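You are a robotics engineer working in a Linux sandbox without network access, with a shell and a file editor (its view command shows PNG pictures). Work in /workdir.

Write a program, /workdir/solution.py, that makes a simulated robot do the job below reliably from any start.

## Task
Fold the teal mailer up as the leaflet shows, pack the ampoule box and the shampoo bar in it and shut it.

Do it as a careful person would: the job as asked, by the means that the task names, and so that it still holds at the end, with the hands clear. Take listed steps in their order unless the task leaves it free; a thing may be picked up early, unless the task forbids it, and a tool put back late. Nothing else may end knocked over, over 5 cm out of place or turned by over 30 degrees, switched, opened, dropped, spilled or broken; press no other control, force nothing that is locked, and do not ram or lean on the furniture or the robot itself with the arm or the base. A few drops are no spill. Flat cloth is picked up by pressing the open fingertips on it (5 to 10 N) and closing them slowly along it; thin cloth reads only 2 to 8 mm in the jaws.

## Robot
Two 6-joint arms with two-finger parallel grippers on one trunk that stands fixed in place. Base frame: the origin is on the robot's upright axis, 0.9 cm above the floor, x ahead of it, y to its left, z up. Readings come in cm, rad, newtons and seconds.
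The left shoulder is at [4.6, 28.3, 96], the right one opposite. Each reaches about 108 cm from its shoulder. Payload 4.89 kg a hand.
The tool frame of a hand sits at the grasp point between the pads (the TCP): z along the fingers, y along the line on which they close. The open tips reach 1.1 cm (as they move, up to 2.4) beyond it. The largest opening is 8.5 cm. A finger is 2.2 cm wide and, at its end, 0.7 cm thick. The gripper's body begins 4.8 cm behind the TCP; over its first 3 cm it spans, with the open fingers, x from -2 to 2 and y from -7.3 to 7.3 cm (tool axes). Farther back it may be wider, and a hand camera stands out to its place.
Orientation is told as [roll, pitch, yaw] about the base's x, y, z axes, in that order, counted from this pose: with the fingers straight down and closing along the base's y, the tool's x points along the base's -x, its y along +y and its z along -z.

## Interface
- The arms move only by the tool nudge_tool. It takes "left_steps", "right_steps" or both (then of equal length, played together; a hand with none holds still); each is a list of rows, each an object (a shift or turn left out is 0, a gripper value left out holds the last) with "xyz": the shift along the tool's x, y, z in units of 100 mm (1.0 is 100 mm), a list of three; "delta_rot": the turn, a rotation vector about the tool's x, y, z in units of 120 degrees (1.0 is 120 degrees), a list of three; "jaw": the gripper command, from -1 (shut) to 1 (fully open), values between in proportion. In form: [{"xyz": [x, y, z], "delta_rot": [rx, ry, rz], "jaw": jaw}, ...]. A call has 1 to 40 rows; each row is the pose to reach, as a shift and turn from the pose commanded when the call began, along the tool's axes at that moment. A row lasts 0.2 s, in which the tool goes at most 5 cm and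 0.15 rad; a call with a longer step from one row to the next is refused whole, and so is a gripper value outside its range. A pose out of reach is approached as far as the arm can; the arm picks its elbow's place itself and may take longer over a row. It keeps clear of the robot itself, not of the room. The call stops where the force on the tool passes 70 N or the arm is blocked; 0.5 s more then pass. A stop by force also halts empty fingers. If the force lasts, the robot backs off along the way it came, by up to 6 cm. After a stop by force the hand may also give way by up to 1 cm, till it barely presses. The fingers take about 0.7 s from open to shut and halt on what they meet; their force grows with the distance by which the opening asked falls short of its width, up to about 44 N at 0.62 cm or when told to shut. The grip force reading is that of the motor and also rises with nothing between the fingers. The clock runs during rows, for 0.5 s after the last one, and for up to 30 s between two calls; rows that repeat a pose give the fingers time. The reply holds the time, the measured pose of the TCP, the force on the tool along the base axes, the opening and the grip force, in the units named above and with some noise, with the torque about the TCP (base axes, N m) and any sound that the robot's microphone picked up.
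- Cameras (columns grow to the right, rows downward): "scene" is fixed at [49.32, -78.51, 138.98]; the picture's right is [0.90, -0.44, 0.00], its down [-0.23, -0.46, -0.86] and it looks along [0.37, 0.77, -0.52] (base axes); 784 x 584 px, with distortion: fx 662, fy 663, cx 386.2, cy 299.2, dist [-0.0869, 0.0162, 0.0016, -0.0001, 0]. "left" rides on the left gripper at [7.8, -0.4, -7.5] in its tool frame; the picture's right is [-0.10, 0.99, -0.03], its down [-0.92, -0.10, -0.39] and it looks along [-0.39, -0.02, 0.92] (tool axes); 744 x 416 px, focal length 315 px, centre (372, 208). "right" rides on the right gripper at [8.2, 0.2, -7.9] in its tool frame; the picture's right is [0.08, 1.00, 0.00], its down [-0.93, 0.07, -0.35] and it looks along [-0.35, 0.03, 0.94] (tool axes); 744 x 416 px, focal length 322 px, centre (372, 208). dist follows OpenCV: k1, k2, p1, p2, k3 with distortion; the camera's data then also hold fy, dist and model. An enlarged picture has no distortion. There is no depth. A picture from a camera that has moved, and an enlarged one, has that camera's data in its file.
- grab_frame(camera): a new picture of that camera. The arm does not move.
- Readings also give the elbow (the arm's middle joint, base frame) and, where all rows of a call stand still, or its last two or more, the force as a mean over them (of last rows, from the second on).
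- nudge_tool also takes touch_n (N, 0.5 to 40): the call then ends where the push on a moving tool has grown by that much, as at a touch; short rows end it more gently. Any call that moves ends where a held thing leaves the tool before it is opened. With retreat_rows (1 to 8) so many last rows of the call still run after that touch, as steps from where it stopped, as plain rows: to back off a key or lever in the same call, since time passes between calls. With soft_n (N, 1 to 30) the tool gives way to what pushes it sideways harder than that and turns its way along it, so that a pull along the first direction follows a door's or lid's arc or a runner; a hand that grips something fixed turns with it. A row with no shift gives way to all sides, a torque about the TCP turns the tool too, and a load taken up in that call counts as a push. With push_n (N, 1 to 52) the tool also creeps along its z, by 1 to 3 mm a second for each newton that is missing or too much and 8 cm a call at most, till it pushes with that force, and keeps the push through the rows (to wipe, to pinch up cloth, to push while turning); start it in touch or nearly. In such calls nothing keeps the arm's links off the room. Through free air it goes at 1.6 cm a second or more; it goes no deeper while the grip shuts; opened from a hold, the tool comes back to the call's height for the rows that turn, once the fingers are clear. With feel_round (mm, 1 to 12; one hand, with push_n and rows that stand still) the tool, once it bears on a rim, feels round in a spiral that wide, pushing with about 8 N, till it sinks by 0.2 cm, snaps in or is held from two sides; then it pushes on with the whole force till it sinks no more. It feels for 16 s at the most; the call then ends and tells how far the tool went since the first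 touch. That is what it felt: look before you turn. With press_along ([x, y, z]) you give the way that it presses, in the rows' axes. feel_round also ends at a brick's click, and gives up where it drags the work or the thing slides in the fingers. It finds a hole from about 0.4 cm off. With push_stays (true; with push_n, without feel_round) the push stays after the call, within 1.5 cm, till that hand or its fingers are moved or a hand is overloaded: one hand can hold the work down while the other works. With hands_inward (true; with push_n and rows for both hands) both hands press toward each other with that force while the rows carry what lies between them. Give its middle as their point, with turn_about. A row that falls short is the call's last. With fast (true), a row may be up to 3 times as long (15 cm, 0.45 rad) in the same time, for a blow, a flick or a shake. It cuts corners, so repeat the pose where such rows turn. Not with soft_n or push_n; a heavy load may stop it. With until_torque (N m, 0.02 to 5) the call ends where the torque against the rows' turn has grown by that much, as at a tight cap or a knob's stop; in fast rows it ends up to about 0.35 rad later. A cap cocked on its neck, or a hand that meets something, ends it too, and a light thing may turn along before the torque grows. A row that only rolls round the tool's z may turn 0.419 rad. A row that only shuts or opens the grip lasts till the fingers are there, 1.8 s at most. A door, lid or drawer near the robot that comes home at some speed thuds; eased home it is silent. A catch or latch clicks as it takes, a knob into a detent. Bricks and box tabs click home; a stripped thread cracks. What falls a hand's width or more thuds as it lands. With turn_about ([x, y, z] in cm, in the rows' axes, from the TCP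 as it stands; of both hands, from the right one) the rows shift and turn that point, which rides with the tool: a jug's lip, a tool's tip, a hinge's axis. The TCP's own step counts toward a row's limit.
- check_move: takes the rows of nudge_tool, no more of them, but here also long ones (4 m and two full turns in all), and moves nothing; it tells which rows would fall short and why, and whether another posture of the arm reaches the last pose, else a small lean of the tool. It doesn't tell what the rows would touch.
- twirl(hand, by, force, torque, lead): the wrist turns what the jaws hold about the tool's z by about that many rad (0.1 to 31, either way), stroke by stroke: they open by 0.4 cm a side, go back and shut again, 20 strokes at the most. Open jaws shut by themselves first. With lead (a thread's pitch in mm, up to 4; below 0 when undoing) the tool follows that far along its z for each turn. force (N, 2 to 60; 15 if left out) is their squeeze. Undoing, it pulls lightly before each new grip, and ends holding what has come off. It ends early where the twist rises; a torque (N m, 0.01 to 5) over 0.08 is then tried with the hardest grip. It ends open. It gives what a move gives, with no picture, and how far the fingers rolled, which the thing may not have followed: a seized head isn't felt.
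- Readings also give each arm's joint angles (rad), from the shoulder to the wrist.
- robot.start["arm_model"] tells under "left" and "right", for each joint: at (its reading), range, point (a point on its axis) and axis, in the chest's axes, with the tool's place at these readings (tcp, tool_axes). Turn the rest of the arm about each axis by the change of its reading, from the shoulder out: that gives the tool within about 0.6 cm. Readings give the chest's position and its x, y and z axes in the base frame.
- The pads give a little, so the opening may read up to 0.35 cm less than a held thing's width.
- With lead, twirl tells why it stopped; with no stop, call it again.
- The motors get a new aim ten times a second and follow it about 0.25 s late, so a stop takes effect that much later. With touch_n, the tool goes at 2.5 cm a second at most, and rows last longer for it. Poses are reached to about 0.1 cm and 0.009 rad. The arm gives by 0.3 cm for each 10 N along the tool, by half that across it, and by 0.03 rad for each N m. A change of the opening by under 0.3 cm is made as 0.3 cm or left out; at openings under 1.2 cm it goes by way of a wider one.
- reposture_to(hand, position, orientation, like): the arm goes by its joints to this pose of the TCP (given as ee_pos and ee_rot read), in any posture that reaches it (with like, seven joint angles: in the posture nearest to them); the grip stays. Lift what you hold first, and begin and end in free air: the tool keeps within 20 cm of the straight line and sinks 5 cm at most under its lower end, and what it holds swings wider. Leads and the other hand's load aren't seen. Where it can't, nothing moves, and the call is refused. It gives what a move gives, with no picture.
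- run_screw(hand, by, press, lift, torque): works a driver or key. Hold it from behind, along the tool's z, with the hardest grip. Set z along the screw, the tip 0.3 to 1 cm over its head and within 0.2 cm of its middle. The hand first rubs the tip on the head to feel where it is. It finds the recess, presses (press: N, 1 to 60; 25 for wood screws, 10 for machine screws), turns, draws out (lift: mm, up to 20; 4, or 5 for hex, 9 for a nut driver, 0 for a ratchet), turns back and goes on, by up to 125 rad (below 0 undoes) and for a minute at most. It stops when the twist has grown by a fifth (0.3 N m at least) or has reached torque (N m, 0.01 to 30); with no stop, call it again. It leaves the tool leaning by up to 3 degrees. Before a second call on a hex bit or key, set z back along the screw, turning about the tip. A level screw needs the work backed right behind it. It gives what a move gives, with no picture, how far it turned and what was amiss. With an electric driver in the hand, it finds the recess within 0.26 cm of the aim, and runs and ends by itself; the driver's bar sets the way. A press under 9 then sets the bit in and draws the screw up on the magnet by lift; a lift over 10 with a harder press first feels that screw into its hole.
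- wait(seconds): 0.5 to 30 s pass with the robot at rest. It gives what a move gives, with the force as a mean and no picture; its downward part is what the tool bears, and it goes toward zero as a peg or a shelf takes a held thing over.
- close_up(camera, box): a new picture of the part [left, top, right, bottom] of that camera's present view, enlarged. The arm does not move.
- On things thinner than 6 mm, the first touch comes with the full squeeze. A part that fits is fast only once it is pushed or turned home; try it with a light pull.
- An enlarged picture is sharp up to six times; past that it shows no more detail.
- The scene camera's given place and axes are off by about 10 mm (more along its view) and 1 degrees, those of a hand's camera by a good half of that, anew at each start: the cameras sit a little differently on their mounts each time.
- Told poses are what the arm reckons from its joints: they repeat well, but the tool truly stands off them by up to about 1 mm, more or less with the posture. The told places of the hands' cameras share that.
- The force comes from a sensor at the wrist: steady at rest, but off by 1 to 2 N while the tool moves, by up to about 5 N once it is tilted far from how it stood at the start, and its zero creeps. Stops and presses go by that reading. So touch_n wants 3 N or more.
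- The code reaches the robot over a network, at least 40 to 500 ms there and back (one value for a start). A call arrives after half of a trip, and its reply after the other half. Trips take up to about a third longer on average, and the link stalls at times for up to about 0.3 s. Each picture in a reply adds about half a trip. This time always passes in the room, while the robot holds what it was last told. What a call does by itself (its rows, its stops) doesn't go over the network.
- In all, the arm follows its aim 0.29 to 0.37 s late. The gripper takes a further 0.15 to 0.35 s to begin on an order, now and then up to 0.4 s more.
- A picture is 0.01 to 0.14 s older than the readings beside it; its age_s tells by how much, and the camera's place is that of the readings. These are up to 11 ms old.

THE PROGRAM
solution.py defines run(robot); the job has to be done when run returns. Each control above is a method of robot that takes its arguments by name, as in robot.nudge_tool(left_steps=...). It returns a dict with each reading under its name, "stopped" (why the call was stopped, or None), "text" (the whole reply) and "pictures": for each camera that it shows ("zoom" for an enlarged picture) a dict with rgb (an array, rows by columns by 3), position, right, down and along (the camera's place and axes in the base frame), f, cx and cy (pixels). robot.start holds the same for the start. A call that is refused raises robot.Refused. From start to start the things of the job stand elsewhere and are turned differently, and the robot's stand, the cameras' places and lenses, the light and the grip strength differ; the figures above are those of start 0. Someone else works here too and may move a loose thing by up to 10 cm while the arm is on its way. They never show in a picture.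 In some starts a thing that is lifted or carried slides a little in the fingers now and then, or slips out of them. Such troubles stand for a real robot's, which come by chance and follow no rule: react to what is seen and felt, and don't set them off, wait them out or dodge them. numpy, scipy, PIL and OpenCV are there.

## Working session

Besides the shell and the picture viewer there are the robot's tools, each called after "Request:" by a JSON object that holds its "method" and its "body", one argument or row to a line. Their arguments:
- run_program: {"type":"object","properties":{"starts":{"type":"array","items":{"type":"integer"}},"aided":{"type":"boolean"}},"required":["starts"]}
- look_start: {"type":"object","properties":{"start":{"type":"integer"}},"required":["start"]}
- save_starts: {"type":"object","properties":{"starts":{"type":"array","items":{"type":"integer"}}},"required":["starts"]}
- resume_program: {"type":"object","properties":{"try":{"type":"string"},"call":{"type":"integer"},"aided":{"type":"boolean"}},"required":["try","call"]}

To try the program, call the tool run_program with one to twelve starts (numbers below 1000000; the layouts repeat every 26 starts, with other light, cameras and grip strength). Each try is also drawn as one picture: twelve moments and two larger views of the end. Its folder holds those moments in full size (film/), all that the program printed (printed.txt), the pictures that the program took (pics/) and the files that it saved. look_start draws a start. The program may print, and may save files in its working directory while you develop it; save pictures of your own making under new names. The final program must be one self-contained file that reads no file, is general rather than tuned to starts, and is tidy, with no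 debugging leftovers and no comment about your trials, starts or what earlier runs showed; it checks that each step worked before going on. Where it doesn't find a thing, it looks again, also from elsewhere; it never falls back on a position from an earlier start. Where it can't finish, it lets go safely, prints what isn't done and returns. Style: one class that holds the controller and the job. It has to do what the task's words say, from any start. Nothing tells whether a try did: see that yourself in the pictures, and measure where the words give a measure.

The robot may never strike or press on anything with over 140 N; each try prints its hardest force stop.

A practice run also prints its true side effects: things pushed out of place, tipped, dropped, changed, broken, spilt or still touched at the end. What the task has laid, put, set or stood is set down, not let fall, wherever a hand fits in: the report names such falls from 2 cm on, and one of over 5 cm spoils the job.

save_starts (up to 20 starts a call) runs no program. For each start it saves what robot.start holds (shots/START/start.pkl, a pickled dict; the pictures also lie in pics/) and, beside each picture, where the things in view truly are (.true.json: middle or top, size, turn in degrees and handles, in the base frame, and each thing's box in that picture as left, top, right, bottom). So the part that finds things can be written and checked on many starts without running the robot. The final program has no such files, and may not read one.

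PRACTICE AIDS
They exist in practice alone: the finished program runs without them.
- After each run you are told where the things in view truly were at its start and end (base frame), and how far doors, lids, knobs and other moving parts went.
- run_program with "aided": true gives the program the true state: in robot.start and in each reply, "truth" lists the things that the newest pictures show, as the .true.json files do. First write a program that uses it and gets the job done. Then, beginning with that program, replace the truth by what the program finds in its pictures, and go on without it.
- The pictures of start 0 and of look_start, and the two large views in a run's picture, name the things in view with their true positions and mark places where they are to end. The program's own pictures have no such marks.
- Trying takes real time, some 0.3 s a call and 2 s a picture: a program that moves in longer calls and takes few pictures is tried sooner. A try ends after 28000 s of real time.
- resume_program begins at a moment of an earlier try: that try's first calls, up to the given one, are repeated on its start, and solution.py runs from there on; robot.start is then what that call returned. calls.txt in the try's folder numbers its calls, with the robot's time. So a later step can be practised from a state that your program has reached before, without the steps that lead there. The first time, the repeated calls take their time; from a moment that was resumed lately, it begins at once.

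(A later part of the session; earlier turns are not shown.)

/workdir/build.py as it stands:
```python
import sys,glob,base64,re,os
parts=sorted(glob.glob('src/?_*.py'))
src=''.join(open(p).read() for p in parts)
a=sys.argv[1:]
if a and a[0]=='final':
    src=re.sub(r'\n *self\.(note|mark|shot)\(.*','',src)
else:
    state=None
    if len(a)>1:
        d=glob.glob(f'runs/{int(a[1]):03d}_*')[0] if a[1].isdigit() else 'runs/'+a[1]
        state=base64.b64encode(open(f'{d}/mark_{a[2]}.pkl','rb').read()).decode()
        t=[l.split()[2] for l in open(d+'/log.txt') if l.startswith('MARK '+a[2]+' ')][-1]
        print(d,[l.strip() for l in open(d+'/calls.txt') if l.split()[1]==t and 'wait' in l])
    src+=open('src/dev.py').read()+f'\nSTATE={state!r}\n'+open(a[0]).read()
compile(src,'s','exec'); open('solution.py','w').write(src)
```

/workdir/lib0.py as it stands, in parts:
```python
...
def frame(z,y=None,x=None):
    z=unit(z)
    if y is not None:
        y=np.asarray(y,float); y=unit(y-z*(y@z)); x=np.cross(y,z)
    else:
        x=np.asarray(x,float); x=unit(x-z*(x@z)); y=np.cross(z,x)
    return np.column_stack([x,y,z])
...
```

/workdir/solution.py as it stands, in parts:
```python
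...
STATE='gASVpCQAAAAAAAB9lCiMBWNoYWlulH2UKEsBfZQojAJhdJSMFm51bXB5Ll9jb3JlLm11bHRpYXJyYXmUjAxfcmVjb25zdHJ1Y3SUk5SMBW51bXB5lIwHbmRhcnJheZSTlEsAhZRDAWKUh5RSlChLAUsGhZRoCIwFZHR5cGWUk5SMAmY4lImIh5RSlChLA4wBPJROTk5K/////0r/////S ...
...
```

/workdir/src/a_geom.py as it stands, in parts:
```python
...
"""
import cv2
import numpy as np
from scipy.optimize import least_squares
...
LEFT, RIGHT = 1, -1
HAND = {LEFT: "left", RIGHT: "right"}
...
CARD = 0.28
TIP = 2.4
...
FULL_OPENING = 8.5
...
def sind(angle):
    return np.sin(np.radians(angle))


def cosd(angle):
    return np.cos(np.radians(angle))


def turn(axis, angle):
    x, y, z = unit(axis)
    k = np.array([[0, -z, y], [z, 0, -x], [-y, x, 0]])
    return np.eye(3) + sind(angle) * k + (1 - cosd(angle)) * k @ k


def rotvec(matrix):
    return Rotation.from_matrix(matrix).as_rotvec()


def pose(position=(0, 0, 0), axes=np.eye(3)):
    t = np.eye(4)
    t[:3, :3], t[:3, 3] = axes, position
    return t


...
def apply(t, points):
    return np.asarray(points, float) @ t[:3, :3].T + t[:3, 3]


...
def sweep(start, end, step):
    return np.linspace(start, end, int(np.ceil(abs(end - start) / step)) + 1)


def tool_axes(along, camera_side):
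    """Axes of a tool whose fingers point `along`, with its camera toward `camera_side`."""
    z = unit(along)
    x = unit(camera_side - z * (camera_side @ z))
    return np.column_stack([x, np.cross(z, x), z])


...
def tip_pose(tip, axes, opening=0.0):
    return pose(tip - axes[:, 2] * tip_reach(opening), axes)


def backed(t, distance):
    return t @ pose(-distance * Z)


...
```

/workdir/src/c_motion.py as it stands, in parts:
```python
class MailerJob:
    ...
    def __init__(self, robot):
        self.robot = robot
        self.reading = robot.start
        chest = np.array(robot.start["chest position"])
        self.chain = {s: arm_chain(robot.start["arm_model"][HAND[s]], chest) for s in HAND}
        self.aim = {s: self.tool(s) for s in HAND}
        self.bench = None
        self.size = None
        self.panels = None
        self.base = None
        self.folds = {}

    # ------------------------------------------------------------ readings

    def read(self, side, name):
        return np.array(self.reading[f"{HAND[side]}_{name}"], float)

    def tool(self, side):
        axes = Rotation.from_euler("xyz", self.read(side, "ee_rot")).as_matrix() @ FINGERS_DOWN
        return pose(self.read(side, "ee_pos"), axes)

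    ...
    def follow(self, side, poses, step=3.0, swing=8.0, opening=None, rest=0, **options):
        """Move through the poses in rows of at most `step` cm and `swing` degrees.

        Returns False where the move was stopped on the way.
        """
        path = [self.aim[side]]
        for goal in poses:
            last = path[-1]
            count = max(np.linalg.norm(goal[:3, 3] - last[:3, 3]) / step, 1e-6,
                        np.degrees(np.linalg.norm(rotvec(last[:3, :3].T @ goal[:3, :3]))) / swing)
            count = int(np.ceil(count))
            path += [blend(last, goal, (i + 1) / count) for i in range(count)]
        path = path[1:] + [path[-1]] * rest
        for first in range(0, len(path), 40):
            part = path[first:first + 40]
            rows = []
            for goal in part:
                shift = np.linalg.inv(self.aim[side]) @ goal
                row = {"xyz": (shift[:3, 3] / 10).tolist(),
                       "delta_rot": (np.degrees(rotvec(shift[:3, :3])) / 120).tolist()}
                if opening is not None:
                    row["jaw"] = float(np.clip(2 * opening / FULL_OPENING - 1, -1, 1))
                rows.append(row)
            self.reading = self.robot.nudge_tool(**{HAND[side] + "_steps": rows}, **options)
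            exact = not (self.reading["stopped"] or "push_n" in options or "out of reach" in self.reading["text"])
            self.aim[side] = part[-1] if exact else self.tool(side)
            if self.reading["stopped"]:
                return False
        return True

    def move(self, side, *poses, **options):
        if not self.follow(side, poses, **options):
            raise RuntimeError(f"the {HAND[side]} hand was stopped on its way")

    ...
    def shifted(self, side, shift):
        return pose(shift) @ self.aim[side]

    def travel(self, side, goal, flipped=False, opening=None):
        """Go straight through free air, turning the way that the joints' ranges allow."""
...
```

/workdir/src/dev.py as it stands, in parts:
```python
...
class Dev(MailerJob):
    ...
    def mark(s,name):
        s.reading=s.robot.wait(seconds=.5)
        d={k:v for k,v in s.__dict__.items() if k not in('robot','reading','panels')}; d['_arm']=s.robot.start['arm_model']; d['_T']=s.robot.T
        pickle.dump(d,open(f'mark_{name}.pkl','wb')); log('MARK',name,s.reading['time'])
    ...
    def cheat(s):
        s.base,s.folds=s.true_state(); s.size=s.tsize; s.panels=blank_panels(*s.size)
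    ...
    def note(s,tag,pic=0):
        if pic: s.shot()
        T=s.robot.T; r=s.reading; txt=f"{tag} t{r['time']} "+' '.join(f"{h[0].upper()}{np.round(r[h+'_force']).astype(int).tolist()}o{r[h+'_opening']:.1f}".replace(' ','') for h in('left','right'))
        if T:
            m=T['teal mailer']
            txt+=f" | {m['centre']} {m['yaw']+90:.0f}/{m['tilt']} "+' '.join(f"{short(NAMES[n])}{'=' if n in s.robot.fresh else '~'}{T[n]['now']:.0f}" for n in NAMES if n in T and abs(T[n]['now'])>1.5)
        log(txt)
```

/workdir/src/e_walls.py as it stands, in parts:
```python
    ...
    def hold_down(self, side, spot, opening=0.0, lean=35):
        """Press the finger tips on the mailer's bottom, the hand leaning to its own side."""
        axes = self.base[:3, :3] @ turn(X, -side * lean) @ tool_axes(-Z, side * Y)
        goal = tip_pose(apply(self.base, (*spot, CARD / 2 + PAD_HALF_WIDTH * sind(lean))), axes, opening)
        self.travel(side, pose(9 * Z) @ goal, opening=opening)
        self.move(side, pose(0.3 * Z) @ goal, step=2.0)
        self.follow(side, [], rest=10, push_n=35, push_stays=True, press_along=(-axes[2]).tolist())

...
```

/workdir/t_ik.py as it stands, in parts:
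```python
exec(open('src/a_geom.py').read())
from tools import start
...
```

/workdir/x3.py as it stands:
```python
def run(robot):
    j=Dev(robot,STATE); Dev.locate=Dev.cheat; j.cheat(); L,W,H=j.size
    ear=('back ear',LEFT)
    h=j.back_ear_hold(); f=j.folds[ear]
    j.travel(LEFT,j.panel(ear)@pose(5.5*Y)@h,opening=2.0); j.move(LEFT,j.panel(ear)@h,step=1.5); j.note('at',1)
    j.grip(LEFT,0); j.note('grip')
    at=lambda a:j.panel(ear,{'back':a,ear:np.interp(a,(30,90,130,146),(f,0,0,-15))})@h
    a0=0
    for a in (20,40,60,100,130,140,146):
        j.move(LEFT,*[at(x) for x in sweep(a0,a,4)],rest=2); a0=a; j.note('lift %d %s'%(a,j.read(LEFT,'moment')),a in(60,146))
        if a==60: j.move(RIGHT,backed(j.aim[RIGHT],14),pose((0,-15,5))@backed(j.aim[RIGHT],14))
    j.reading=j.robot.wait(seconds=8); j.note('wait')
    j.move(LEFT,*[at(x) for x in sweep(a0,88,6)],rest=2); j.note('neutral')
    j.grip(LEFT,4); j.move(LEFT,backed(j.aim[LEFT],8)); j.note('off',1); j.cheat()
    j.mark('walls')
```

```bash
cd /workdir
python3 - <<'E'
s=open('src/c_motion.py').read()
a=s.index("        for first in range(0, len(path), 40):"); b=s.index("    def move(")
s=s[:a]+'''        while path:
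            part, rows = path[:40], []
            for goal in part:
                shift = np.linalg.inv(self.aim[side]) @ goal
                rows.append({"xyz": (shift[:3, 3] / 10).tolist(),
                             "delta_rot": (np.degrees(rotvec(shift[:3, :3])) / 120).tolist()})
                if opening is not None:
                    rows[-1]["jaw"] = float(np.clip(2 * opening / FULL_OPENING - 1, -1, 1))
            self.reading = self.robot.nudge_tool(**{HAND[side] + "_steps": rows}, **options)
            stopped = self.reading["stopped"]
            exact = not (stopped or "push_n" in options or "out of reach" in self.reading["text"])
            self.aim[side] = part[-1] if exact else self.tool(side)
            if stopped and (self.loaded == side or "left the tool" not in stopped):
                return False
            row = re.search(r"row (\\d+)", stopped or "")
            path = path[int(row.group(1)) if row else len(part):] or ([part[-1]] if stopped else [])
        return True

'''+s[b:]
s=s.replace("        self.folds = {}\n","        self.folds = {}\n        self.loaded = None\n")
open('src/c_motion.py','w').write(s)
s=open('src/a_geom.py').read().replace("import cv2\n","import re\n\nimport cv2\n"); open('src/a_geom.py','w').write(s)
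E
python3 build.py x3.py 17 ear
```

```text
runs/017_start4 ['70 165.0 s wait']
```

Request:
{"method": "resume_program", "body": {
  "try": "017_start4",
  "call": 70,
  "aided": true
}}

```text
start 4: the program crashed; ended at 181 s after 10 calls; force stops 0; side effects: order box left back ear is still touched; order box hangs over the edge; picture: runs/019_start4/film.png
truly, at the start (base frame, cm): teal mailer middle [74.2, 13.7, 78.0], turned -92.0 degrees; ampoule box middle [93.2, -12.1, 79.6], turned -48.0 degrees; teal mailer inside top [74.6, 13.6, 78.1], turned -92.0 degrees; shampoo bar middle [78.0, -14.4, 79.6], turned -22.0 degrees; teal mailer left front ear middle [66.1, 25.2, 78.0], turned to -0.0 degrees (shut 90.0, open 0.0); teal mailer left wall top middle [74.9, 29.8, 78.0], turned to 0.0 degrees (shut 90.0, open 0.0); teal mailer left inner wall middle [75.1, 33.4, 78.0], turned to 0.0 degrees (shut 90.0, open 0.0); teal mailer left outer wall middle [74.7, 26.1, 78.0], turned to -0.0 degrees (shut 90.0, open 0.0); teal mailer front wall middle [65.5, 14.0, 78.0], turned to 0.0 degrees (shut 90.0, open 0.0); teal mailer left back ear middle [83.3, 24.5, 78.0], turned to 0.0 degrees (shut 90.0, open 0.0); teal mailer back wall middle [82.9, 13.3, 78.0], turned to -0.0 degrees (shut 90.0, open 0.0); teal mailer left lid wing middle [91.9, 23.3, 78.0], turned to 0.0 degrees (shut 90.0, open 0.0); teal mailer right front ear middle [65.1, 2.8, 78.0], turned to -0.0 degrees (shut 90.0, open 0.0); teal mailer right outer wall middle [73.7, 1.2, 78.0], turned to -0.0 degrees (shut 90.0, open 0.0); teal mailer lid middle [91.5, 12.9, 78.0], turned to -0.0 degrees (shut 90.0, open 0.0); teal mailer right back ear middle [82.3, 2.1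, 78.0], turned to 0.0 degrees (shut 90.0, open 0.0)
truly, at the end (base frame, cm): teal mailer middle [66.2, 15.0, 78.0], turned -82.0 degrees; ampoule box middle [93.2, -12.1, 79.6], turned -48.0 degrees; teal mailer inside top [66.6, 15.0, 78.2], turned -82.0 degrees; shampoo bar middle [78.0, -14.4, 79.6], turned -22.0 degrees; teal mailer left back ear middle [70.9, 26.6, 81.3], turned to 27.5 degrees (shut 90.0, open 0.0); teal mailer left outer wall middle [64.6, 27.4, 78.0], turned to 0.0 degrees (shut 90.0, open 0.0); teal mailer front wall middle [60.3, 14.2, 81.2], turned to 80.7 degrees (shut 90.0, open 0.0); teal mailer back wall middle [73.3, 15.9, 80.9], turned to 58.4 degrees (shut 90.0, open 0.0); teal mailer left lid wing middle [76.3, 26.9, 88.2], turned to 0.0 degrees (shut 90.0, open 0.0); teal mailer left wall top middle [64.1, 31.0, 78.0], turned to 0.0 degrees (shut 90.0, open 0.0); teal mailer left inner wall middle [63.6, 34.6, 78.0], turned to -0.0 degrees (shut 90.0, open 0.0); teal mailer right back ear middle [74.7, 4.8, 80.8], turned to 0.1 degrees (shut 90.0, open 0.0); teal mailer right front ear middle [61.4, 3.1, 81.0], turned to -9.6 degrees (shut 90.0, open 0.0); teal mailer right outer wall middle [67.8, 2.6, 78.0], turned to 0.0 degrees (shut 90.0, open 0.0); teal mailer lid middle [77.7, 16.5, 88.2], turned to -0.0 degrees (shut 90.0, open 0.0); teal mailer left front ear middle [58.5, 25.2, 81.1], turned to -9.6 degrees (shut 90.0, open 0.0)
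truly, parts that move: teal mailer left front ear turns from 90 (shut) to 0 (open) degrees: -0 at the start, -9.6 to -0 on the way, -9.6 at the end; teal mailer left wall top turns from 90 (shut) to 0 (open) degrees: 0 at the start, 0 to 0 on the way, 0 at the end; teal mailer left inner wall turns from 90 (shut) to 0 (open) degrees: 0 at the start, 0 to 0 on the way, -0 at the end; teal mailer left outer wall turns from 90 (shut) to 0 (open) degrees: -0 at the start, -0 to 0.1 on the way, 0 at the end; teal mailer front wall turns from 90 (shut) to 0 (open) degrees: 0 at the start, 0 to 80.7 on the way, 80.7 at the end; teal mailer left back ear turns from 90 (shut) to 0 (open) degrees: 0 at the start, 0 to 53.7 on the way, 27.5 at the end; teal mailer back wall turns from 90 (shut) to 0 (open) degrees: -0 at the start, -0 to 58.5 on the way, 58.4 at the end; teal mailer left lid wing turns from 90 (shut) to 0 (open) degrees: 0 at the start, 0 to 0 on the way, 0 at the end
Traceback (most recent call last):
  File "solution.py", line 479, in run
    if a==60: j.move(RIGHT,backed(j.aim[RIGHT],14),pose((0,-15,5))@backed(j.aim[RIGHT],14))
              ~~~~~~^^^^^^^^^^^^^^^^^^^^^^^^^^^^^^^^^^^^^^^^^^^^^^^^^^^^^^^^^^^^^^^^^^^^^^^
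  File "solution.py", line 271, in move
    if not self.follow(side, poses, **options):
           ~~~~~~~~~~~^^^^^^^^^^^^^^^^^^^^^^^^
  File "solution.py", line 260, in follow
    self.reading = self.robot.nudge_tool(**{HAND[side] + "_steps": rows}, **options)
                   ~~~~~~~~~~~~~~~~~~~~~^^^^^^^^^^^^^^^^^^^^^^^^^^^^^^^^^^^^^^^^^^^^
  File "solution.py", line 418, in f
    r=getattr(s.r,name)(**kw); s.up(r)
Refused: row 1 steps farther than a row can; nothing moved
```

```bash
cd /workdir && ./lg 10; ./zm 2 560 4
```

```text
runs/019_start4
at t170.3 L[2,1,3]o2.0 R[-4,-5,35]o6.5 | [66.3, 15.0, 78.0] 8/0 front=81 Lfe=-10 Lbe=53 Rfe~-10
grip t172.0 L[3,-2,-1]o0.3 R[-4,-5,35]o6.5 | [66.3, 15.0, 78.0] 8/0 front=81 Lfe=-10 Lbe=53 Rfe~-10
lift 20 [0.03 0.41 0.02] t174.4 L[4,0,-7]o0.3 R[-4,-5,35]o6.5 | [66.3, 15.0, 78.0] 8/0 front=81 back=18 Lfe=-10 Lbe=54 Rfe~-10
lift 40 [-0.17  0.28  0.21] t176.7 L[3,2,-4]o0.3 R[-4,-4,35]o6.5 | [66.3, 15.0, 78.0] 8/0 front=81 back=38 Lfe=-10 Lbe=45 Rfe~-10
lift 60 [-0.41  0.17  0.24] t179.1 L[4,2,-5]o0.3 R[-4,-5,36]o6.5 | [66.3, 15.0, 78.0] 8/0 front=81 back=58 Lfe=-10 Lbe=28 Rfe~-10
  NOTE 180.5 ['stopped in row 3 (right hand): the held thing left the tool; the commanded pose is now the measured one']
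```

View /workdir/view/m.png

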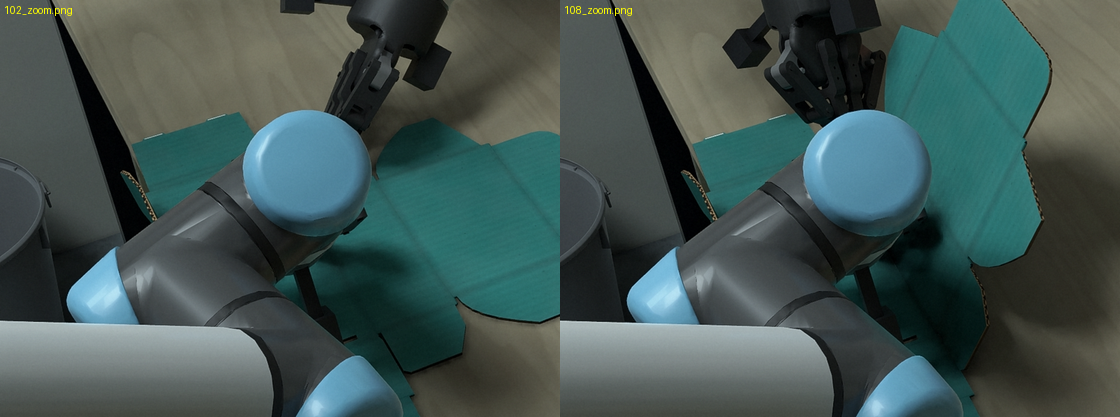

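```bash
cd /workdir && python3 - <<'E'
s=open('src/c_motion.py').read()
s=s.replace("""        while path:
            part, rows = path[:40], []
""","""        for first in range(0, len(path), 40):
            part, rows = path[first:first + 40], []
""")
a=s.index("            if stopped and (self.loaded"); b=s.index("        return True\n\n    def move")
s=s[:a]+'''            if stopped and "left the tool" in stopped and self.loaded != side:
                row = re.search(r"row (\\d+)", stopped)
                done = first + (int(row.group(1)) if row else len(part)) - 1
                return self.follow(side, path[done:], step, swing, opening, **options)
            if stopped:
                return False
'''+s[b:]
open('src/c_motion.py','w').write(s)
E
python3 build.py x3.py 17 ear
```

```text
runs/017_start4 ['70 165.0 s wait']
```

Request:
{"method": "resume_program", "body": {
  "try": "017_start4",
  "call": 70,
  "aided": true
}}

```text
start 4: the program ran to its end; ended at 211 s after 21 calls; force stops 0; side effects: order box hangs over the edge; picture: runs/020_start4/film.png
truly, at the start (base frame, cm): teal mailer middle [74.2, 13.7, 78.0], turned -92.0 degrees; ampoule box middle [93.2, -12.1, 79.6], turned -48.0 degrees; teal mailer inside top [74.6, 13.6, 78.1], turned -92.0 degrees; shampoo bar middle [78.0, -14.4, 79.6], turned -22.0 degrees; teal mailer left front ear middle [66.1, 25.2, 78.0], turned to -0.0 degrees (shut 90.0, open 0.0); teal mailer left wall top middle [74.9, 29.8, 78.0], turned to 0.0 degrees (shut 90.0, open 0.0); teal mailer left inner wall middle [75.1, 33.4, 78.0], turned to 0.0 degrees (shut 90.0, open 0.0); teal mailer left outer wall middle [74.7, 26.1, 78.0], turned to -0.0 degrees (shut 90.0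, open 0.0); teal mailer front wall middle [65.5, 14.0, 78.0], turned to 0.0 degrees (shut 90.0, open 0.0); teal mailer left back ear middle [83.3, 24.5, 78.0], turned to 0.0 degrees (shut 90.0, open 0.0); teal mailer back wall middle [82.9, 13.3, 78.0], turned to -0.0 degrees (shut 90.0, open 0.0); teal mailer left lid wing middle [91.9, 23.3, 78.0], turned to 0.0 degrees (shut 90.0, open 0.0); teal mailer right front ear middle [65.1, 2.8, 78.0], turned to -0.0 degrees (shut 90.0, open 0.0); teal mailer right outer wall middle [73.7, 1.2, 78.0], turned to -0.0 degrees (shut 90.0, open 0.0); teal mailer lid middle [91.5, 12.9, 78.0], turned to -0.0 degrees (shut 90.0, open 0.0); teal mailer right back ear middle [82.3, 2.1, 78.0], turned to 0.0 degrees (shut 90.0, open 0.0)
truly, at the end (base frame, cm): teal mailer middle [65.8, 15.1, 78.0], turned -84.0 degrees; ampoule box middle [93.2, -12.1, 79.6], turned -48.0 degrees; teal mailer inside top [66.2, 15.1, 78.1], turned -84.0 degrees; shampoo bar middle [78.0, -14.4, 79.6], turned -22.0 degrees; teal mailer left lid wing middle [71.6, 26.1, 89.8], turned to 0.0 degrees (shut 90.0, open 0.0); teal mailer left back ear middle [70.3, 26.8, 81.2], turned to 4.9 degrees (shut 90.0, open 0.0); teal mailer left wall top middle [64.2, 31.2, 78.0], turned to 0.0 degrees (shut 90.0, open 0.0); teal mailer left inner wall middle [63.9, 34.7, 78.1], turned to -0.0 degrees (shut 90.0, open 0.0); teal mailer left outer wall middle [64.6, 27.5, 78.0], turned to 0.5 degrees (shut 90.0, open 0.0); teal mailer right lid wing middle [73.6, 5.3, 89.8], turned to 0.1 degrees (shut 90.0, open 0.0); teal mailer left front ear middle [58.4, 25.6, 81.1], turned to -9.6 degrees (shut 90.0, open 0.0); teal mailer right inner wall middle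 [67.7, -4.6, 78.0], turned to -0.0 degrees (shut 90.0, open 0.0); teal mailer lid middle [72.6, 15.7, 89.8], turned to -0.0 degrees (shut 90.0, open 0.0); teal mailer right wall top middle [67.3, -1.0, 78.0], turned to 0.0 degrees (shut 90.0, open 0.0); teal mailer back wall middle [71.6, 15.6, 81.3], turned to 83.2 degrees (shut 90.0, open 0.0); teal mailer right back ear middle [72.7, 4.5, 81.1], turned to -1.0 degrees (shut 90.0, open 0.0)
truly, parts that move: teal mailer left front ear turns from 90 (shut) to 0 (open) degrees: -0 at the start, -9.6 to -0 on the way, -9.6 at the end; teal mailer left wall top turns from 90 (shut) to 0 (open) degrees: 0 at the start, 0 to 0 on the way, 0 at the end; teal mailer left inner wall turns from 90 (shut) to 0 (open) degrees: 0 at the start, 0 to 0 on the way, -0 at the end; teal mailer left outer wall turns from 90 (shut) to 0 (open) degrees: -0 at the start, -0 to 0.5 on the way, 0.5 at the end; teal mailer front wall turns from 90 (shut) to 0 (open) degrees: 0 at the start, 0 to 80.7 on the way, 80.7 at the end; teal mailer left back ear turns from 90 (shut) to 0 (open) degrees: 0 at the start, -14.7 to 53.5 on the way, 4.9 at the end; teal mailer back wall turns from 90 (shut) to 0 (open) degrees: -0 at the start, -0 to 142.8 on the way, 83.2 at the end; teal mailer left lid wing turns from 90 (shut) to 0 (open) degrees: 0 at the start, 0 to 0 on the way, 0 at the end
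```

```bash
cd /workdir && ./lg 10; ./zm 2 560 2
```

```text
runs/020_start4
lift 60 [-0.4   0.21  0.21] t179.1 L[3,2,-6]o0.3 R[-4,-5,35]o6.5 | [66.3, 15.0, 78.0] 8/0 front=81 back=58 Lfe=-10 Lbe=27 Rfe~-10
  NOTE 180.4 ['stopped in row 3 (right hand): the held thing left the tool; the commanded pose is now the measured one']
lift 100 [-0.38  0.19 -0.19] t187.4 L[1,1,1]o0.3 R[0,0,0]o5.9 | [66.1, 15.0, 78.0] 7/1 front=81 back=98 Lfe=-10 Rfe~-10
lift 130 [-0.03  0.13 -0.05] t190.4 L[0,2,3]o0.3 R[0,0,0]o5.9 | [66.2, 14.9, 78.0] 8/1 front=81 back=128 Lfe=-10 Rfe~-10
lift 140 [-0.23  0.27 -0.25] t192.4 L[1,2,3]o0.3 R[0,1,0]o5.9 | [66.3, 14.9, 78.0] 8/1 front=81 back=138 Lfe=-10 Lbe=-9 Rfe~-10
lift 146 [-0.29  0.32 -0.11] t194.2 L[0,2,6]o0.3 R[0,1,0]o5.9 | [66.3, 14.9, 78.1] 8/1 front=81 back=142 Lfe=-10 Lbe=-14 Rfe~-10
wait t202.8 L[0,2,5]o0.3 R[0,0,0]o5.9 | [66.3, 14.9, 78.1] 8/1 front=81 back=143 Lfe=-10 Lbe=-15 Rfe~-10
neutral t206.2 L[0,0,-1]o0.3 R[0,0,0]o5.9 | [65.8, 15.1, 78.1] 5/1 front=81 back=87 Lfe=-10 Lbe=5 Rfe~-10
off t209.3 L[1,0,-1]o4.0 R[0,0,0]o5.9 | [65.8, 15.1, 78.0] 6/0 front~81 back=83 Lfe=-10 Lbe=5 Rfe~-10
MARK walls 210.5
```

View /workdir/view/m.png

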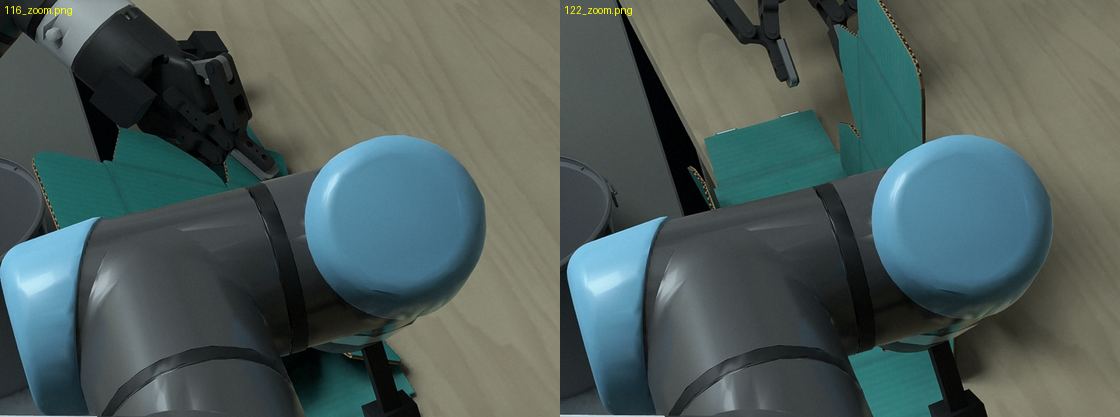

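```bash
cd /workdir
python3 - <<'E'
s=open('src/a_geom.py').read()
s=s.replace('''def backed(t, distance):''','''def finger_corners():
    """Corners of the shut fingers in the tool's frame."""
    outline = [(1.1, 0.7, TIP), (0.7, 1.3, 1.8), (1.1, 0.7, -1.35), (0.7, 1.3, -1.0)]
    return np.array([(i * x, k * y, z) for x, y, z in outline for i in (-1, 1) for k in (-1, 1)])


def pushing_pose(point, normal, axes):
    """The pose in which the shut fingers' leading corner meets a face at this point."""
    corners = finger_corners()[:8] @ axes.T
    middle = corners[:4].mean(axis=0)
    return pose(point - middle + normal * (middle @ normal - (corners @ normal).min()), axes)


def backed(t, distance):''')
open('src/a_geom.py','w').write(s)
s=open('src/e_walls.py').read()
s+='''
    def pin_bottom(self, side):
        """Press the open finger tips on the bottom, between the raised walls."""
        axes = self.base[:3, :3] @ turn(Y, -12) @ tool_axes(-Z, -X)
        goal = tip_pose(apply(self.base, (0.5, side * (self.size[0] / 2 - 4.6), CARD / 2 + 0.23)), axes, 6.0)
        self.travel(side, backed(goal, 10), opening=6.0)
        self.move(side, backed(goal, 0.3), step=2.0)
        self.follow(side, [], rest=8, push_n=25, push_stays=True, press_along=(-axes[2]).tolist())

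    def ear_push_pose(self, wall, side, fold, gap=0.0):
        length, width, _ = self.size
        end = -1 if wall == "front" else 1
        run, normal = np.array([-end * sind(fold), side * cosd(fold), 0]), np.array([end * cosd(fold), side * sind(fold), 0])
        if wall == "front":
            axes = tool_axes(-Z - 0.55 * side * Y - 0.12 * normal, -X)
        else:
            away = normal if fold > 90 else side * Y
            axes = tool_axes(-Z - np.interp(fold, (90, 155), (0.84, 0.36)) * away, away)
        point = np.array([end * width / 2, side * (length / 2 - 0.33), 1.3]) + run * (0.45 * width - 1.2)
        return self.base @ pushing_pose(point + normal * (CARD / 2 + gap), normal, axes)

    def fold_ear(self, wall, side):
        first = self.ear_push_pose(wall, side, self.folds[wall + " ear", side], 1.2)
        outward = side * self.base[:3, 1]
        self.travel(side, pose(8 * Z + 5 * outward) @ first, opening=0.0)
        self.move(side, pose(2 * outward) @ first, first, step=2.0)
        a0 = 0
        for a in (45, 90, 135, 162):
            self.move(side, *[self.ear_push_pose(wall, side, a) for a in sweep(a0, a, 8)], step=1.5)
            a0 = a
            self.note("ear %d" % a)
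        self.reading = self.robot.wait(seconds=5)
        self.note("waited", 1)
        self.move(side, *[self.ear_push_pose(wall, side, a) for a in sweep(162, 90, 15)])
        self.move(side, self.shifted(side, 4 * outward), self.shifted(side, 8 * outward + 8 * Z))
        self.note("free")
'''
open('src/e_walls.py','w').write(s)
E
cat > x3.py <<'E'
def run(robot):
    j=Dev(robot,STATE); Dev.locate=Dev.cheat; j.loaded=None; j.cheat(); L,W,H=j.size
    for s in (LEFT,RIGHT):
        j.pin_bottom(-s); j.note('pinned'); j.cheat()
        j.fold_ear('front',s); j.cheat(); j.fold_ear('back',s); j.cheat()
        j.move(-s,backed(j.aim[-s],10)); j.move(-s,j.shifted(-s,-s*j.base[:3,1]*18))
        j.mark('ears%d'%s)
E
python3 build.py x3.py 20 walls
```

```text
runs/020_start4 ['91 210.5 s wait']
```

Request:
{"method": "resume_program", "body": {
  "try": "020_start4",
  "call": 91,
  "aided": true
}}

```text
start 4: the program ran to its end; ended at 336 s after 54 calls; force stops 0; side effects: order box hangs over the edge; picture: runs/021_start4/film.png
truly, at the start (base frame, cm): teal mailer middle [74.2, 13.7, 78.0], turned -92.0 degrees; ampoule box middle [93.2, -12.1, 79.6], turned -48.0 degrees; teal mailer inside top [74.6, 13.6, 78.1], turned -92.0 degrees; shampoo bar middle [78.0, -14.4, 79.6], turned -22.0 degrees; teal mailer left front ear middle [66.1, 25.2, 78.0], turned to -0.0 degrees (shut 90.0, open 0.0); teal mailer left wall top middle [74.9, 29.8, 78.0], turned to 0.0 degrees (shut 90.0, open 0.0); teal mailer left inner wall middle [75.1, 33.4, 78.0], turned to 0.0 degrees (shut 90.0, open 0.0); teal mailer left outer wall middle [74.7, 26.1, 78.0], turned to -0.0 degrees (shut 90.0, open 0.0); teal mailer front wall middle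 [65.5, 14.0, 78.0], turned to 0.0 degrees (shut 90.0, open 0.0); teal mailer left back ear middle [83.3, 24.5, 78.0], turned to 0.0 degrees (shut 90.0, open 0.0); teal mailer back wall middle [82.9, 13.3, 78.0], turned to -0.0 degrees (shut 90.0, open 0.0); teal mailer left lid wing middle [91.9, 23.3, 78.0], turned to 0.0 degrees (shut 90.0, open 0.0); teal mailer right front ear middle [65.1, 2.8, 78.0], turned to -0.0 degrees (shut 90.0, open 0.0); teal mailer right outer wall middle [73.7, 1.2, 78.0], turned to -0.0 degrees (shut 90.0, open 0.0); teal mailer lid middle [91.5, 12.9, 78.0], turned to -0.0 degrees (shut 90.0, open 0.0); teal mailer right back ear middle [82.3, 2.1, 78.0], turned to 0.0 degrees (shut 90.0, open 0.0)
truly, at the end (base frame, cm): teal mailer middle [65.7, 15.1, 78.0], turned -84.0 degrees; ampoule box middle [93.2, -12.1, 79.6], turned -48.0 degrees; teal mailer inside top [66.1, 15.1, 78.1], turned -84.0 degrees; shampoo bar middle [78.0, -14.4, 79.6], turned -22.0 degrees; teal mailer right lid wing middle [75.1, 5.5, 89.5], turned to 0.1 degrees (shut 90.0, open 0.0); teal mailer right inner wall middle [67.7, -4.6, 78.0], turned to -0.0 degrees (shut 90.0, open 0.0); teal mailer right wall top middle [67.3, -1.0, 78.0], turned to 0.0 degrees (shut 90.0, open 0.0); teal mailer left inner wall middle [63.7, 34.7, 78.0], turned to -0.0 degrees (shut 90.0, open 0.0); teal mailer right back ear middle [70.5, 6.6, 81.7], turned to 86.4 degrees (shut 90.0, open 0.0); teal mailer right outer wall middle [66.9, 2.7, 78.0], turned to 0.0 degrees (shut 90.0, open 0.0); teal mailer left wall top middle [64.0, 31.1, 78.0], turned to 0.0 degrees (shut 90.0, open 0.0); teal mailer right front ear middle [62.7, 5.0, 81.6], turned to 66.1 degrees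 (shut 90.0, open 0.0); teal mailer left front ear middle [60.8, 24.3, 81.6], turned to 68.6 degrees (shut 90.0, open 0.0); teal mailer left outer wall middle [64.4, 27.5, 78.0], turned to 0.1 degrees (shut 90.0, open 0.0); teal mailer left lid wing middle [73.0, 26.3, 89.5], turned to 0.0 degrees (shut 90.0, open 0.0); teal mailer left back ear middle [68.6, 24.6, 81.7], turned to 81.9 degrees (shut 90.0, open 0.0)
truly, parts that move: teal mailer left front ear turns from 90 (shut) to 0 (open) degrees: -0 at the start, -9.6 to 156.2 on the way, 68.6 at the end; teal mailer left wall top turns from 90 (shut) to 0 (open) degrees: 0 at the start, 0 to 0 on the way, 0 at the end; teal mailer left inner wall turns from 90 (shut) to 0 (open) degrees: 0 at the start, 0 to 0 on the way, -0 at the end; teal mailer left outer wall turns from 90 (shut) to 0 (open) degrees: -0 at the start, -0 to 0.5 on the way, 0.1 at the end; teal mailer front wall turns from 90 (shut) to 0 (open) degrees: 0 at the start, 0 to 90.7 on the way, 77.8 at the end; teal mailer left back ear turns from 90 (shut) to 0 (open) degrees: 0 at the start, -14.7 to 146.8 on the way, 81.9 at the end; teal mailer back wall turns from 90 (shut) to 0 (open) degrees: -0 at the start, -0 to 142.8 on the way, 75.2 at the end; teal mailer left lid wing turns from 90 (shut) to 0 (open) degrees: 0 at the start, 0 to 0 on the way, 0 at the end
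```

```bash
cd /workdir && ./lg 40; ./zm 2 560 4
```

```text
runs/021_start4
pinned t219.0 L[1,0,-1]o4.0 R[-3,-2,26]o6.4 | [65.8, 15.1, 78.0] 6/0 front=81 back=83 Lfe=-10 Lbe=5 Rfe~-10
ear 45 t227.3 L[-1,-1,0]o0.0 R[-3,-1,26]o6.4 | [65.8, 15.1, 78.0] 6/0 front=91 back=83 Lfe=43 Lbe=5 Rfe~-10
ear 90 t229.5 L[0,0,-1]o0.0 R[-3,-2,26]o6.4 | [65.8, 15.1, 78.0] 5/0 front=91 back=83 Lfe=87 Lbe=5 Rfe~-10
ear 135 t231.7 L[2,2,-1]o0.0 R[-2,-2,25]o6.4 | [65.8, 15.1, 78.0] 6/0 front=88 back=83 Lfe=131 Lbe=5 Rfe~-10
ear 162 t233.4 L[1,0,-1]o0.0 R[-2,-1,25]o6.4 | [65.8, 15.1, 78.0] 6/0 front=81 back=83 Lfe=156 Lbe=5 Rfe~-10
waited t239.0 L[2,0,-1]o0.0 R[-2,-2,26]o6.4 | [65.8, 15.1, 78.0] 6/0 front=80 back=83 Lfe=156 Lbe=5 Rfe=-10
free t243.8 L[2,-1,-1]o0.0 R[-2,-2,26]o6.4 | [65.8, 15.1, 78.0] 6/0 front=80 back=83 Lfe=91 Lbe~5 Rfe=-10
ear 45 t251.3 L[2,1,0]o0.0 R[-2,-2,25]o6.4 | [65.8, 15.1, 78.0] 6/0 front=80 back=83 Lfe=91 Lbe=45 Rfe=-10
ear 90 t253.5 L[2,2,0]o0.0 R[-2,-2,25]o6.4 | [65.8, 15.1, 78.0] 6/0 front=80 back=83 Lfe=91 Lbe=91 Rfe=-10
ear 135 t255.8 L[0,2,2]o0.0 R[-2,-1,25]o6.4 | [65.8, 15.1, 78.0] 6/0 front=80 back=79 Lfe=125 Lbe=133 Rfe=-10
ear 162 t257.8 L[-15,23,2]o0.0 R[7,-22,24]o6.5 | [66.0, 15.0, 78.0] 5/0 front=80 back=74 Lfe=91 Lbe=147 Rfe=-10
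waited t263.3 L[-15,23,2]o0.0 R[8,-23,24]o6.5 | [66.0, 15.0, 78.0] 5/0 front=80 back=74 Lfe=91 Lbe=146 Rfe=-10
free t268.3 L[1,-1,0]o0.0 R[5,-3,25]o6.5 | [66.0, 15.0, 78.0] 5/0 front=80 back=74 Lfe=65 Lbe=86 Rfe=-10
  NOTE 269.5 ['stopped in row 3 (right hand): the held thing left the tool; the commanded pose is now the measured one']
MARK ears1 273.7
pinned t282.2 L[-6,1,25]o6.3 R[1,0,0]o5.9 | [65.7, 15.0, 78.0] 5/0 front=80 back=74 Lfe=65 Lbe=86 Rfe=-10
ear 45 t289.1 L[-6,1,25]o6.3 R[-1,-1,0]o0.0 | [65.7, 15.0, 78.0] 5/0 front=87 back=74 Lfe=62 Lbe=86 Rfe=46
ear 90 t291.3 L[-6,1,25]o6.3 R[0,0,0]o0.0 | [65.7, 15.0, 78.0] 5/0 front=87 back=74 Lfe=62 Lbe=86 Rfe=89
ear 135 t293.5 L[-6,1,25]o6.3 R[0,-1,0]o0.0 | [65.7, 15.0, 78.0] 5/0 front=85 back=74 Lfe=63 Lbe=86 Rfe=131
ear 162 t295.3 L[-5,1,25]o6.3 R[1,-1,0]o0.0 | [65.7, 15.0, 78.0] 5/0 front=80 back=74 Lfe=65 Lbe=86 Rfe=156
waited t300.8 L[-5,1,25]o6.3 R[1,0,1]o0.0 | [65.7, 15.0, 78.0] 5/0 front=80 back=74 Lfe=65 Lbe=86 Rfe~156
free t304.7 L[-5,1,25]o6.3 R[0,1,0]o0.0 | [65.7, 15.0, 78.0] 5/0 front=80 back=74 Lfe=65 Lbe=86 Rfe~156
ear 45 t312.6 L[-5,1,25]o6.3 R[2,0,1]o0.0 | [65.8, 15.0, 78.0] 5/0 front=80 back=89 Lfe=65 Lbe=86 Rfe~156 Rbe=43
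ear 90 t314.8 L[-5,1,25]o6.3 R[1,-1,0]o0.0 | [65.8, 15.0, 78.0] 5/0 front=80 back=89 Lfe=65 Lbe=86 Rfe~156 Rbe=91
ear 135 t317.0 L[-5,1,25]o6.3 R[0,0,1]o0.0 | [65.8, 15.0, 78.0] 5/0 front=80 back=84 Lfe=65 Lbe=86 Rfe~156 Rbe=134
ear 162 t318.7 L[4,24,21]o6.5 R[-12,-25,3]o0.0 | [65.9, 15.1, 78.0] 5/0 front=80 back=75 Lfe=64 Lbe=82 Rfe~156 Rbe=147
waited t324.3 L[3,25,24]o6.5 R[-11,-24,3]o0.0 | [66.0, 15.1, 78.0] 5/0 front=80 back=75 Lfe=64 Lbe=82 Rfe=92 Rbe=147
free t329.2 L[3,5,25]o6.4 R[0,1,0]o0.0 | [66.0, 15.1, 78.0] 5/0 front=78 back=75 Lfe=69 Lbe=82 Rfe~66 Rbe=86
  NOTE 330.4 ['stopped in row 3 (left hand): the held thing left the tool; the commanded pose is now the measured one']
MARK ears-1 335.5
```

```bash
cd /workdir
python3 - <<'E'
s=open('src/e_walls.py').read()
s=s.replace("run * (0.45 * width - 1.2)","run * (0.45 * width - (1.7 if wall == \"front\" else 1.2))")
open('src/e_walls.py','w').write(s)
E
cat > x3.py <<'E'
def run(robot):
    j=Dev(robot,STATE); Dev.locate=Dev.cheat; j.loaded=None; j.cheat(); L,W,H=j.size
    for s in (LEFT,RIGHT):
        j.hold_down(-s,(0,-s*(L/2+H-1.2)),6.5,35); j.note('pinned'); j.cheat()
        j.fold_ear('back',s); j.cheat(); j.fold_ear('front',s); j.cheat()
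        j.move(-s,j.shifted(-s,12*Z))
    j.mark('ears')
E
python3 build.py x3.py 20 walls
```

```text
runs/020_start4 ['91 210.5 s wait']
```

Request:
{"method": "resume_program", "body": {
  "try": "020_start4",
  "call": 91,
  "aided": true
}}

```text
start 4: the program ran to its end; ended at 325 s after 51 calls; force stops 0; side effects: order box hangs over the edge; picture: runs/022_start4/film.png
truly, at the start (base frame, cm): teal mailer middle [74.2, 13.7, 78.0], turned -92.0 degrees; ampoule box middle [93.2, -12.1, 79.6], turned -48.0 degrees; teal mailer inside top [74.6, 13.6, 78.1], turned -92.0 degrees; shampoo bar middle [78.0, -14.4, 79.6], turned -22.0 degrees; teal mailer left front ear middle [66.1, 25.2, 78.0], turned to -0.0 degrees (shut 90.0, open 0.0); teal mailer left wall top middle [74.9, 29.8, 78.0], turned to 0.0 degrees (shut 90.0, open 0.0); teal mailer left inner wall middle [75.1, 33.4, 78.0], turned to 0.0 degrees (shut 90.0, open 0.0); teal mailer left outer wall middle [74.7, 26.1, 78.0], turned to -0.0 degrees (shut 90.0, open 0.0); teal mailer front wall middle [65.5, 14.0, 78.0], turned to 0.0 degrees (shut 90.0, open 0.0); teal mailer left back ear middle [83.3, 24.5, 78.0], turned to 0.0 degrees (shut 90.0, open 0.0); teal mailer back wall middle [82.9, 13.3, 78.0], turned to -0.0 degrees (shut 90.0, open 0.0); teal mailer left lid wing middle [91.9, 23.3, 78.0], turned to 0.0 degrees (shut 90.0, open 0.0); teal mailer right front ear middle [65.1, 2.8, 78.0], turned to -0.0 degrees (shut 90.0, open 0.0); teal mailer right outer wall middle [73.7, 1.2, 78.0], turned to -0.0 degrees (shut 90.0, open 0.0); teal mailer lid middle [91.5, 12.9, 78.0], turned to -0.0 degrees (shut 90.0, open 0.0); teal mailer right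 back ear middle [82.3, 2.1, 78.0], turned to 0.0 degrees (shut 90.0, open 0.0)
truly, at the end (base frame, cm): teal mailer middle [66.0, 15.1, 78.0], turned -85.0 degrees; ampoule box middle [93.2, -12.1, 79.6], turned -48.0 degrees; teal mailer inside top [66.4, 15.1, 78.1], turned -85.0 degrees; shampoo bar middle [78.0, -14.4, 79.6], turned -22.0 degrees; teal mailer left lid wing middle [73.4, 26.3, 89.5], turned to 0.0 degrees (shut 90.0, open 0.0); teal mailer right inner wall middle [67.8, -4.6, 78.0], turned to -0.0 degrees (shut 90.0, open 0.0); teal mailer right wall top middle [67.5, -1.0, 78.0], turned to 0.9 degrees (shut 90.0, open 0.0); teal mailer right front ear middle [63.1, 6.1, 81.6], turned to 91.6 degrees (shut 90.0, open 0.0); teal mailer left back ear middle [69.1, 24.1, 81.7], turned to 92.2 degrees (shut 90.0, open 0.0); teal mailer left front ear middle [61.6, 23.4, 81.6], turned to 92.7 degrees (shut 90.0, open 0.0); teal mailer right outer wall middle [67.1, 2.7, 78.0], turned to -0.0 degrees (shut 90.0, open 0.0); teal mailer right lid wing middle [75.2, 5.4, 89.5], turned to 0.1 degrees (shut 90.0, open 0.0); teal mailer left wall top middle [64.6, 31.2, 78.0], turned to 0.8 degrees (shut 90.0, open 0.0); teal mailer right back ear middle [70.6, 6.8, 81.7], turned to 92.7 degrees (shut 90.0, open 0.0); teal mailer left outer wall middle [64.9, 27.5, 78.0], turned to -0.0 degrees (shut 90.0, open 0.0); teal mailer left inner wall middle [64.3, 34.8, 78.0], turned to -0.0 degrees (shut 90.0, open 0.0)
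truly, parts that move: teal mailer left front ear turns from 90 (shut) to 0 (open) degrees: -0 at the start, -9.6 to 158.2 on the way, 92.7 at the end; teal mailer left wall top turns from 90 (shut) to 0 (open) degrees: 0 at the start, 0 to 0.8 on the way, 0.8 at the end; teal mailer left inner wall turns from 90 (shut) to 0 (open) degrees: 0 at the start, 0 to 0 on the way, -0 at the end; teal mailer left outer wall turns from 90 (shut) to 0 (open) degrees: -0 at the start, -0.1 to 0.5 on the way, -0 at the end; teal mailer front wall turns from 90 (shut) to 0 (open) degrees: 0 at the start, 0 to 92.5 on the way, 78.9 at the end; teal mailer left back ear turns from 90 (shut) to 0 (open) degrees: 0 at the start, 0 to 157.1 on the way, 92.2 at the end; teal mailer back wall turns from 90 (shut) to 0 (open) degrees: -0 at the start, -0 to 92.1 on the way, 75.7 at the end; teal mailer left lid wing turns from 90 (shut) to 0 (open) degrees: 0 at the start, 0 to 0 on the way, 0 at the end
```

```bash
cd /workdir && ./lg 40 | grep -v "ear 45\|waited"; ./zm 2 480 4
```

```text
runs/022_start4
pinned t216.5 L[1,0,-1]o4.0 R[-5,2,36]o6.8 | [65.8, 15.1, 78.0] 5/0 front~81 back~83 Lfe=-10 Lbe=5 Rfe=-10
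ear 90 t225.3 L[2,2,-1]o0.0 R[-4,2,36]o6.8 | [65.8, 15.1, 78.0] 6/0 front~81 back=83 Lfe=-10 Lbe=89 Rfe=-10
ear 135 t227.5 L[0,1,0]o0.0 R[-4,2,36]o6.8 | [65.8, 15.1, 78.0] 5/0 front=81 back=79 Lfe=-10 Lbe=133 Rfe=-10
ear 162 t229.3 L[-1,1,1]o0.0 R[-4,3,36]o6.8 | [65.8, 15.1, 78.0] 5/0 front=81 back=72 Lfe=-10 Lbe=157 Rfe=-10
free t239.7 L[1,0,-1]o0.0 R[-4,2,36]o6.8 | [65.8, 15.1, 78.0] 5/0 front~81 back~72 Lfe=-10 Lbe=92 Rfe=-10
ear 90 t250.0 L[1,2,0]o0.0 R[-3,2,36]o6.9 | [66.0, 15.1, 78.0] 5/0 front=92 back~72 Lfe=86 Lbe=92 Rfe=-10
ear 135 t252.2 L[2,1,0]o0.0 R[-3,2,36]o6.9 | [66.0, 15.1, 78.0] 5/0 front=87 back=72 Lfe=134 Lbe=92 Rfe=-10
ear 162 t254.0 L[2,1,0]o0.0 R[-3,2,35]o6.9 | [66.0, 15.1, 78.0] 5/0 front=78 back=72 Lfe=158 Lbe=92 Rfe=-10
free t263.5 L[1,0,-1]o0.0 R[-3,2,36]o6.8 | [66.0, 15.1, 78.0] 5/0 front~78 back~72 Lfe=93 Lbe=92 Rfe=-10
  NOTE 264.6 ['stopped in row 3 (right hand): the held thing left the tool; the commanded pose is now the measured one']
pinned t274.6 L[-3,-4,33]o6.8 R[0,0,0]o6.5 | [66.0, 15.1, 78.0] 5/0 front~78 back~72 Lfe=93 Lbe=92 Rfe=-10
ear 90 t283.5 L[-2,-4,33]o6.8 R[1,-1,1]o0.0 | [66.0, 15.1, 78.0] 5/0 front~78 back=92 Lfe=93 Lbe=92 Rfe=-10 Rbe=93
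ear 135 t285.6 L[-2,-4,33]o6.8 R[0,-1,0]o0.0 | [66.0, 15.1, 78.0] 5/0 front=78 back=84 Lfe=93 Lbe=92 Rfe=-10 Rbe=135
ear 162 t287.4 L[-2,-5,33]o6.8 R[0,0,0]o0.0 | [66.0, 15.1, 78.0] 5/0 front=78 back=76 Lfe=93 Lbe=92 Rfe=-10 Rbe=158
free t297.9 L[-3,-2,34]o6.8 R[0,1,0]o0.0 | [66.0, 15.1, 78.0] 5/0 front~78 back~76 Lfe=93 Lbe=92 Rfe=-10 Rbe=93
ear 90 t308.3 L[-3,-2,35]o6.9 R[0,-1,0]o0.0 | [66.0, 15.1, 78.0] 5/0 front=92 back~76 Lfe=93 Lbe=92 Rfe=86 Rbe=93
ear 135 t310.5 L[-2,-2,34]o6.9 R[0,-2,1]o0.0 | [66.0, 15.1, 78.0] 5/0 front=88 back=76 Lfe=93 Lbe=92 Rfe=130 Rbe=93
ear 162 t312.3 L[-2,-2,35]o6.9 R[1,-1,0]o0.0 | [66.0, 15.1, 78.0] 5/0 front=79 back=76 Lfe=93 Lbe=92 Rfe=156 Rbe=93
free t321.7 L[-3,-2,35]o6.9 R[0,0,0]o0.0 | [66.0, 15.1, 78.0] 5/0 front~79 back~76 Lfe=93 Lbe=92 Rfe=92 Rbe=93
  NOTE 322.9 ['stopped in row 3 (left hand): the held thing left the tool; the commanded pose is now the measured one']
MARK ears 325.1
```

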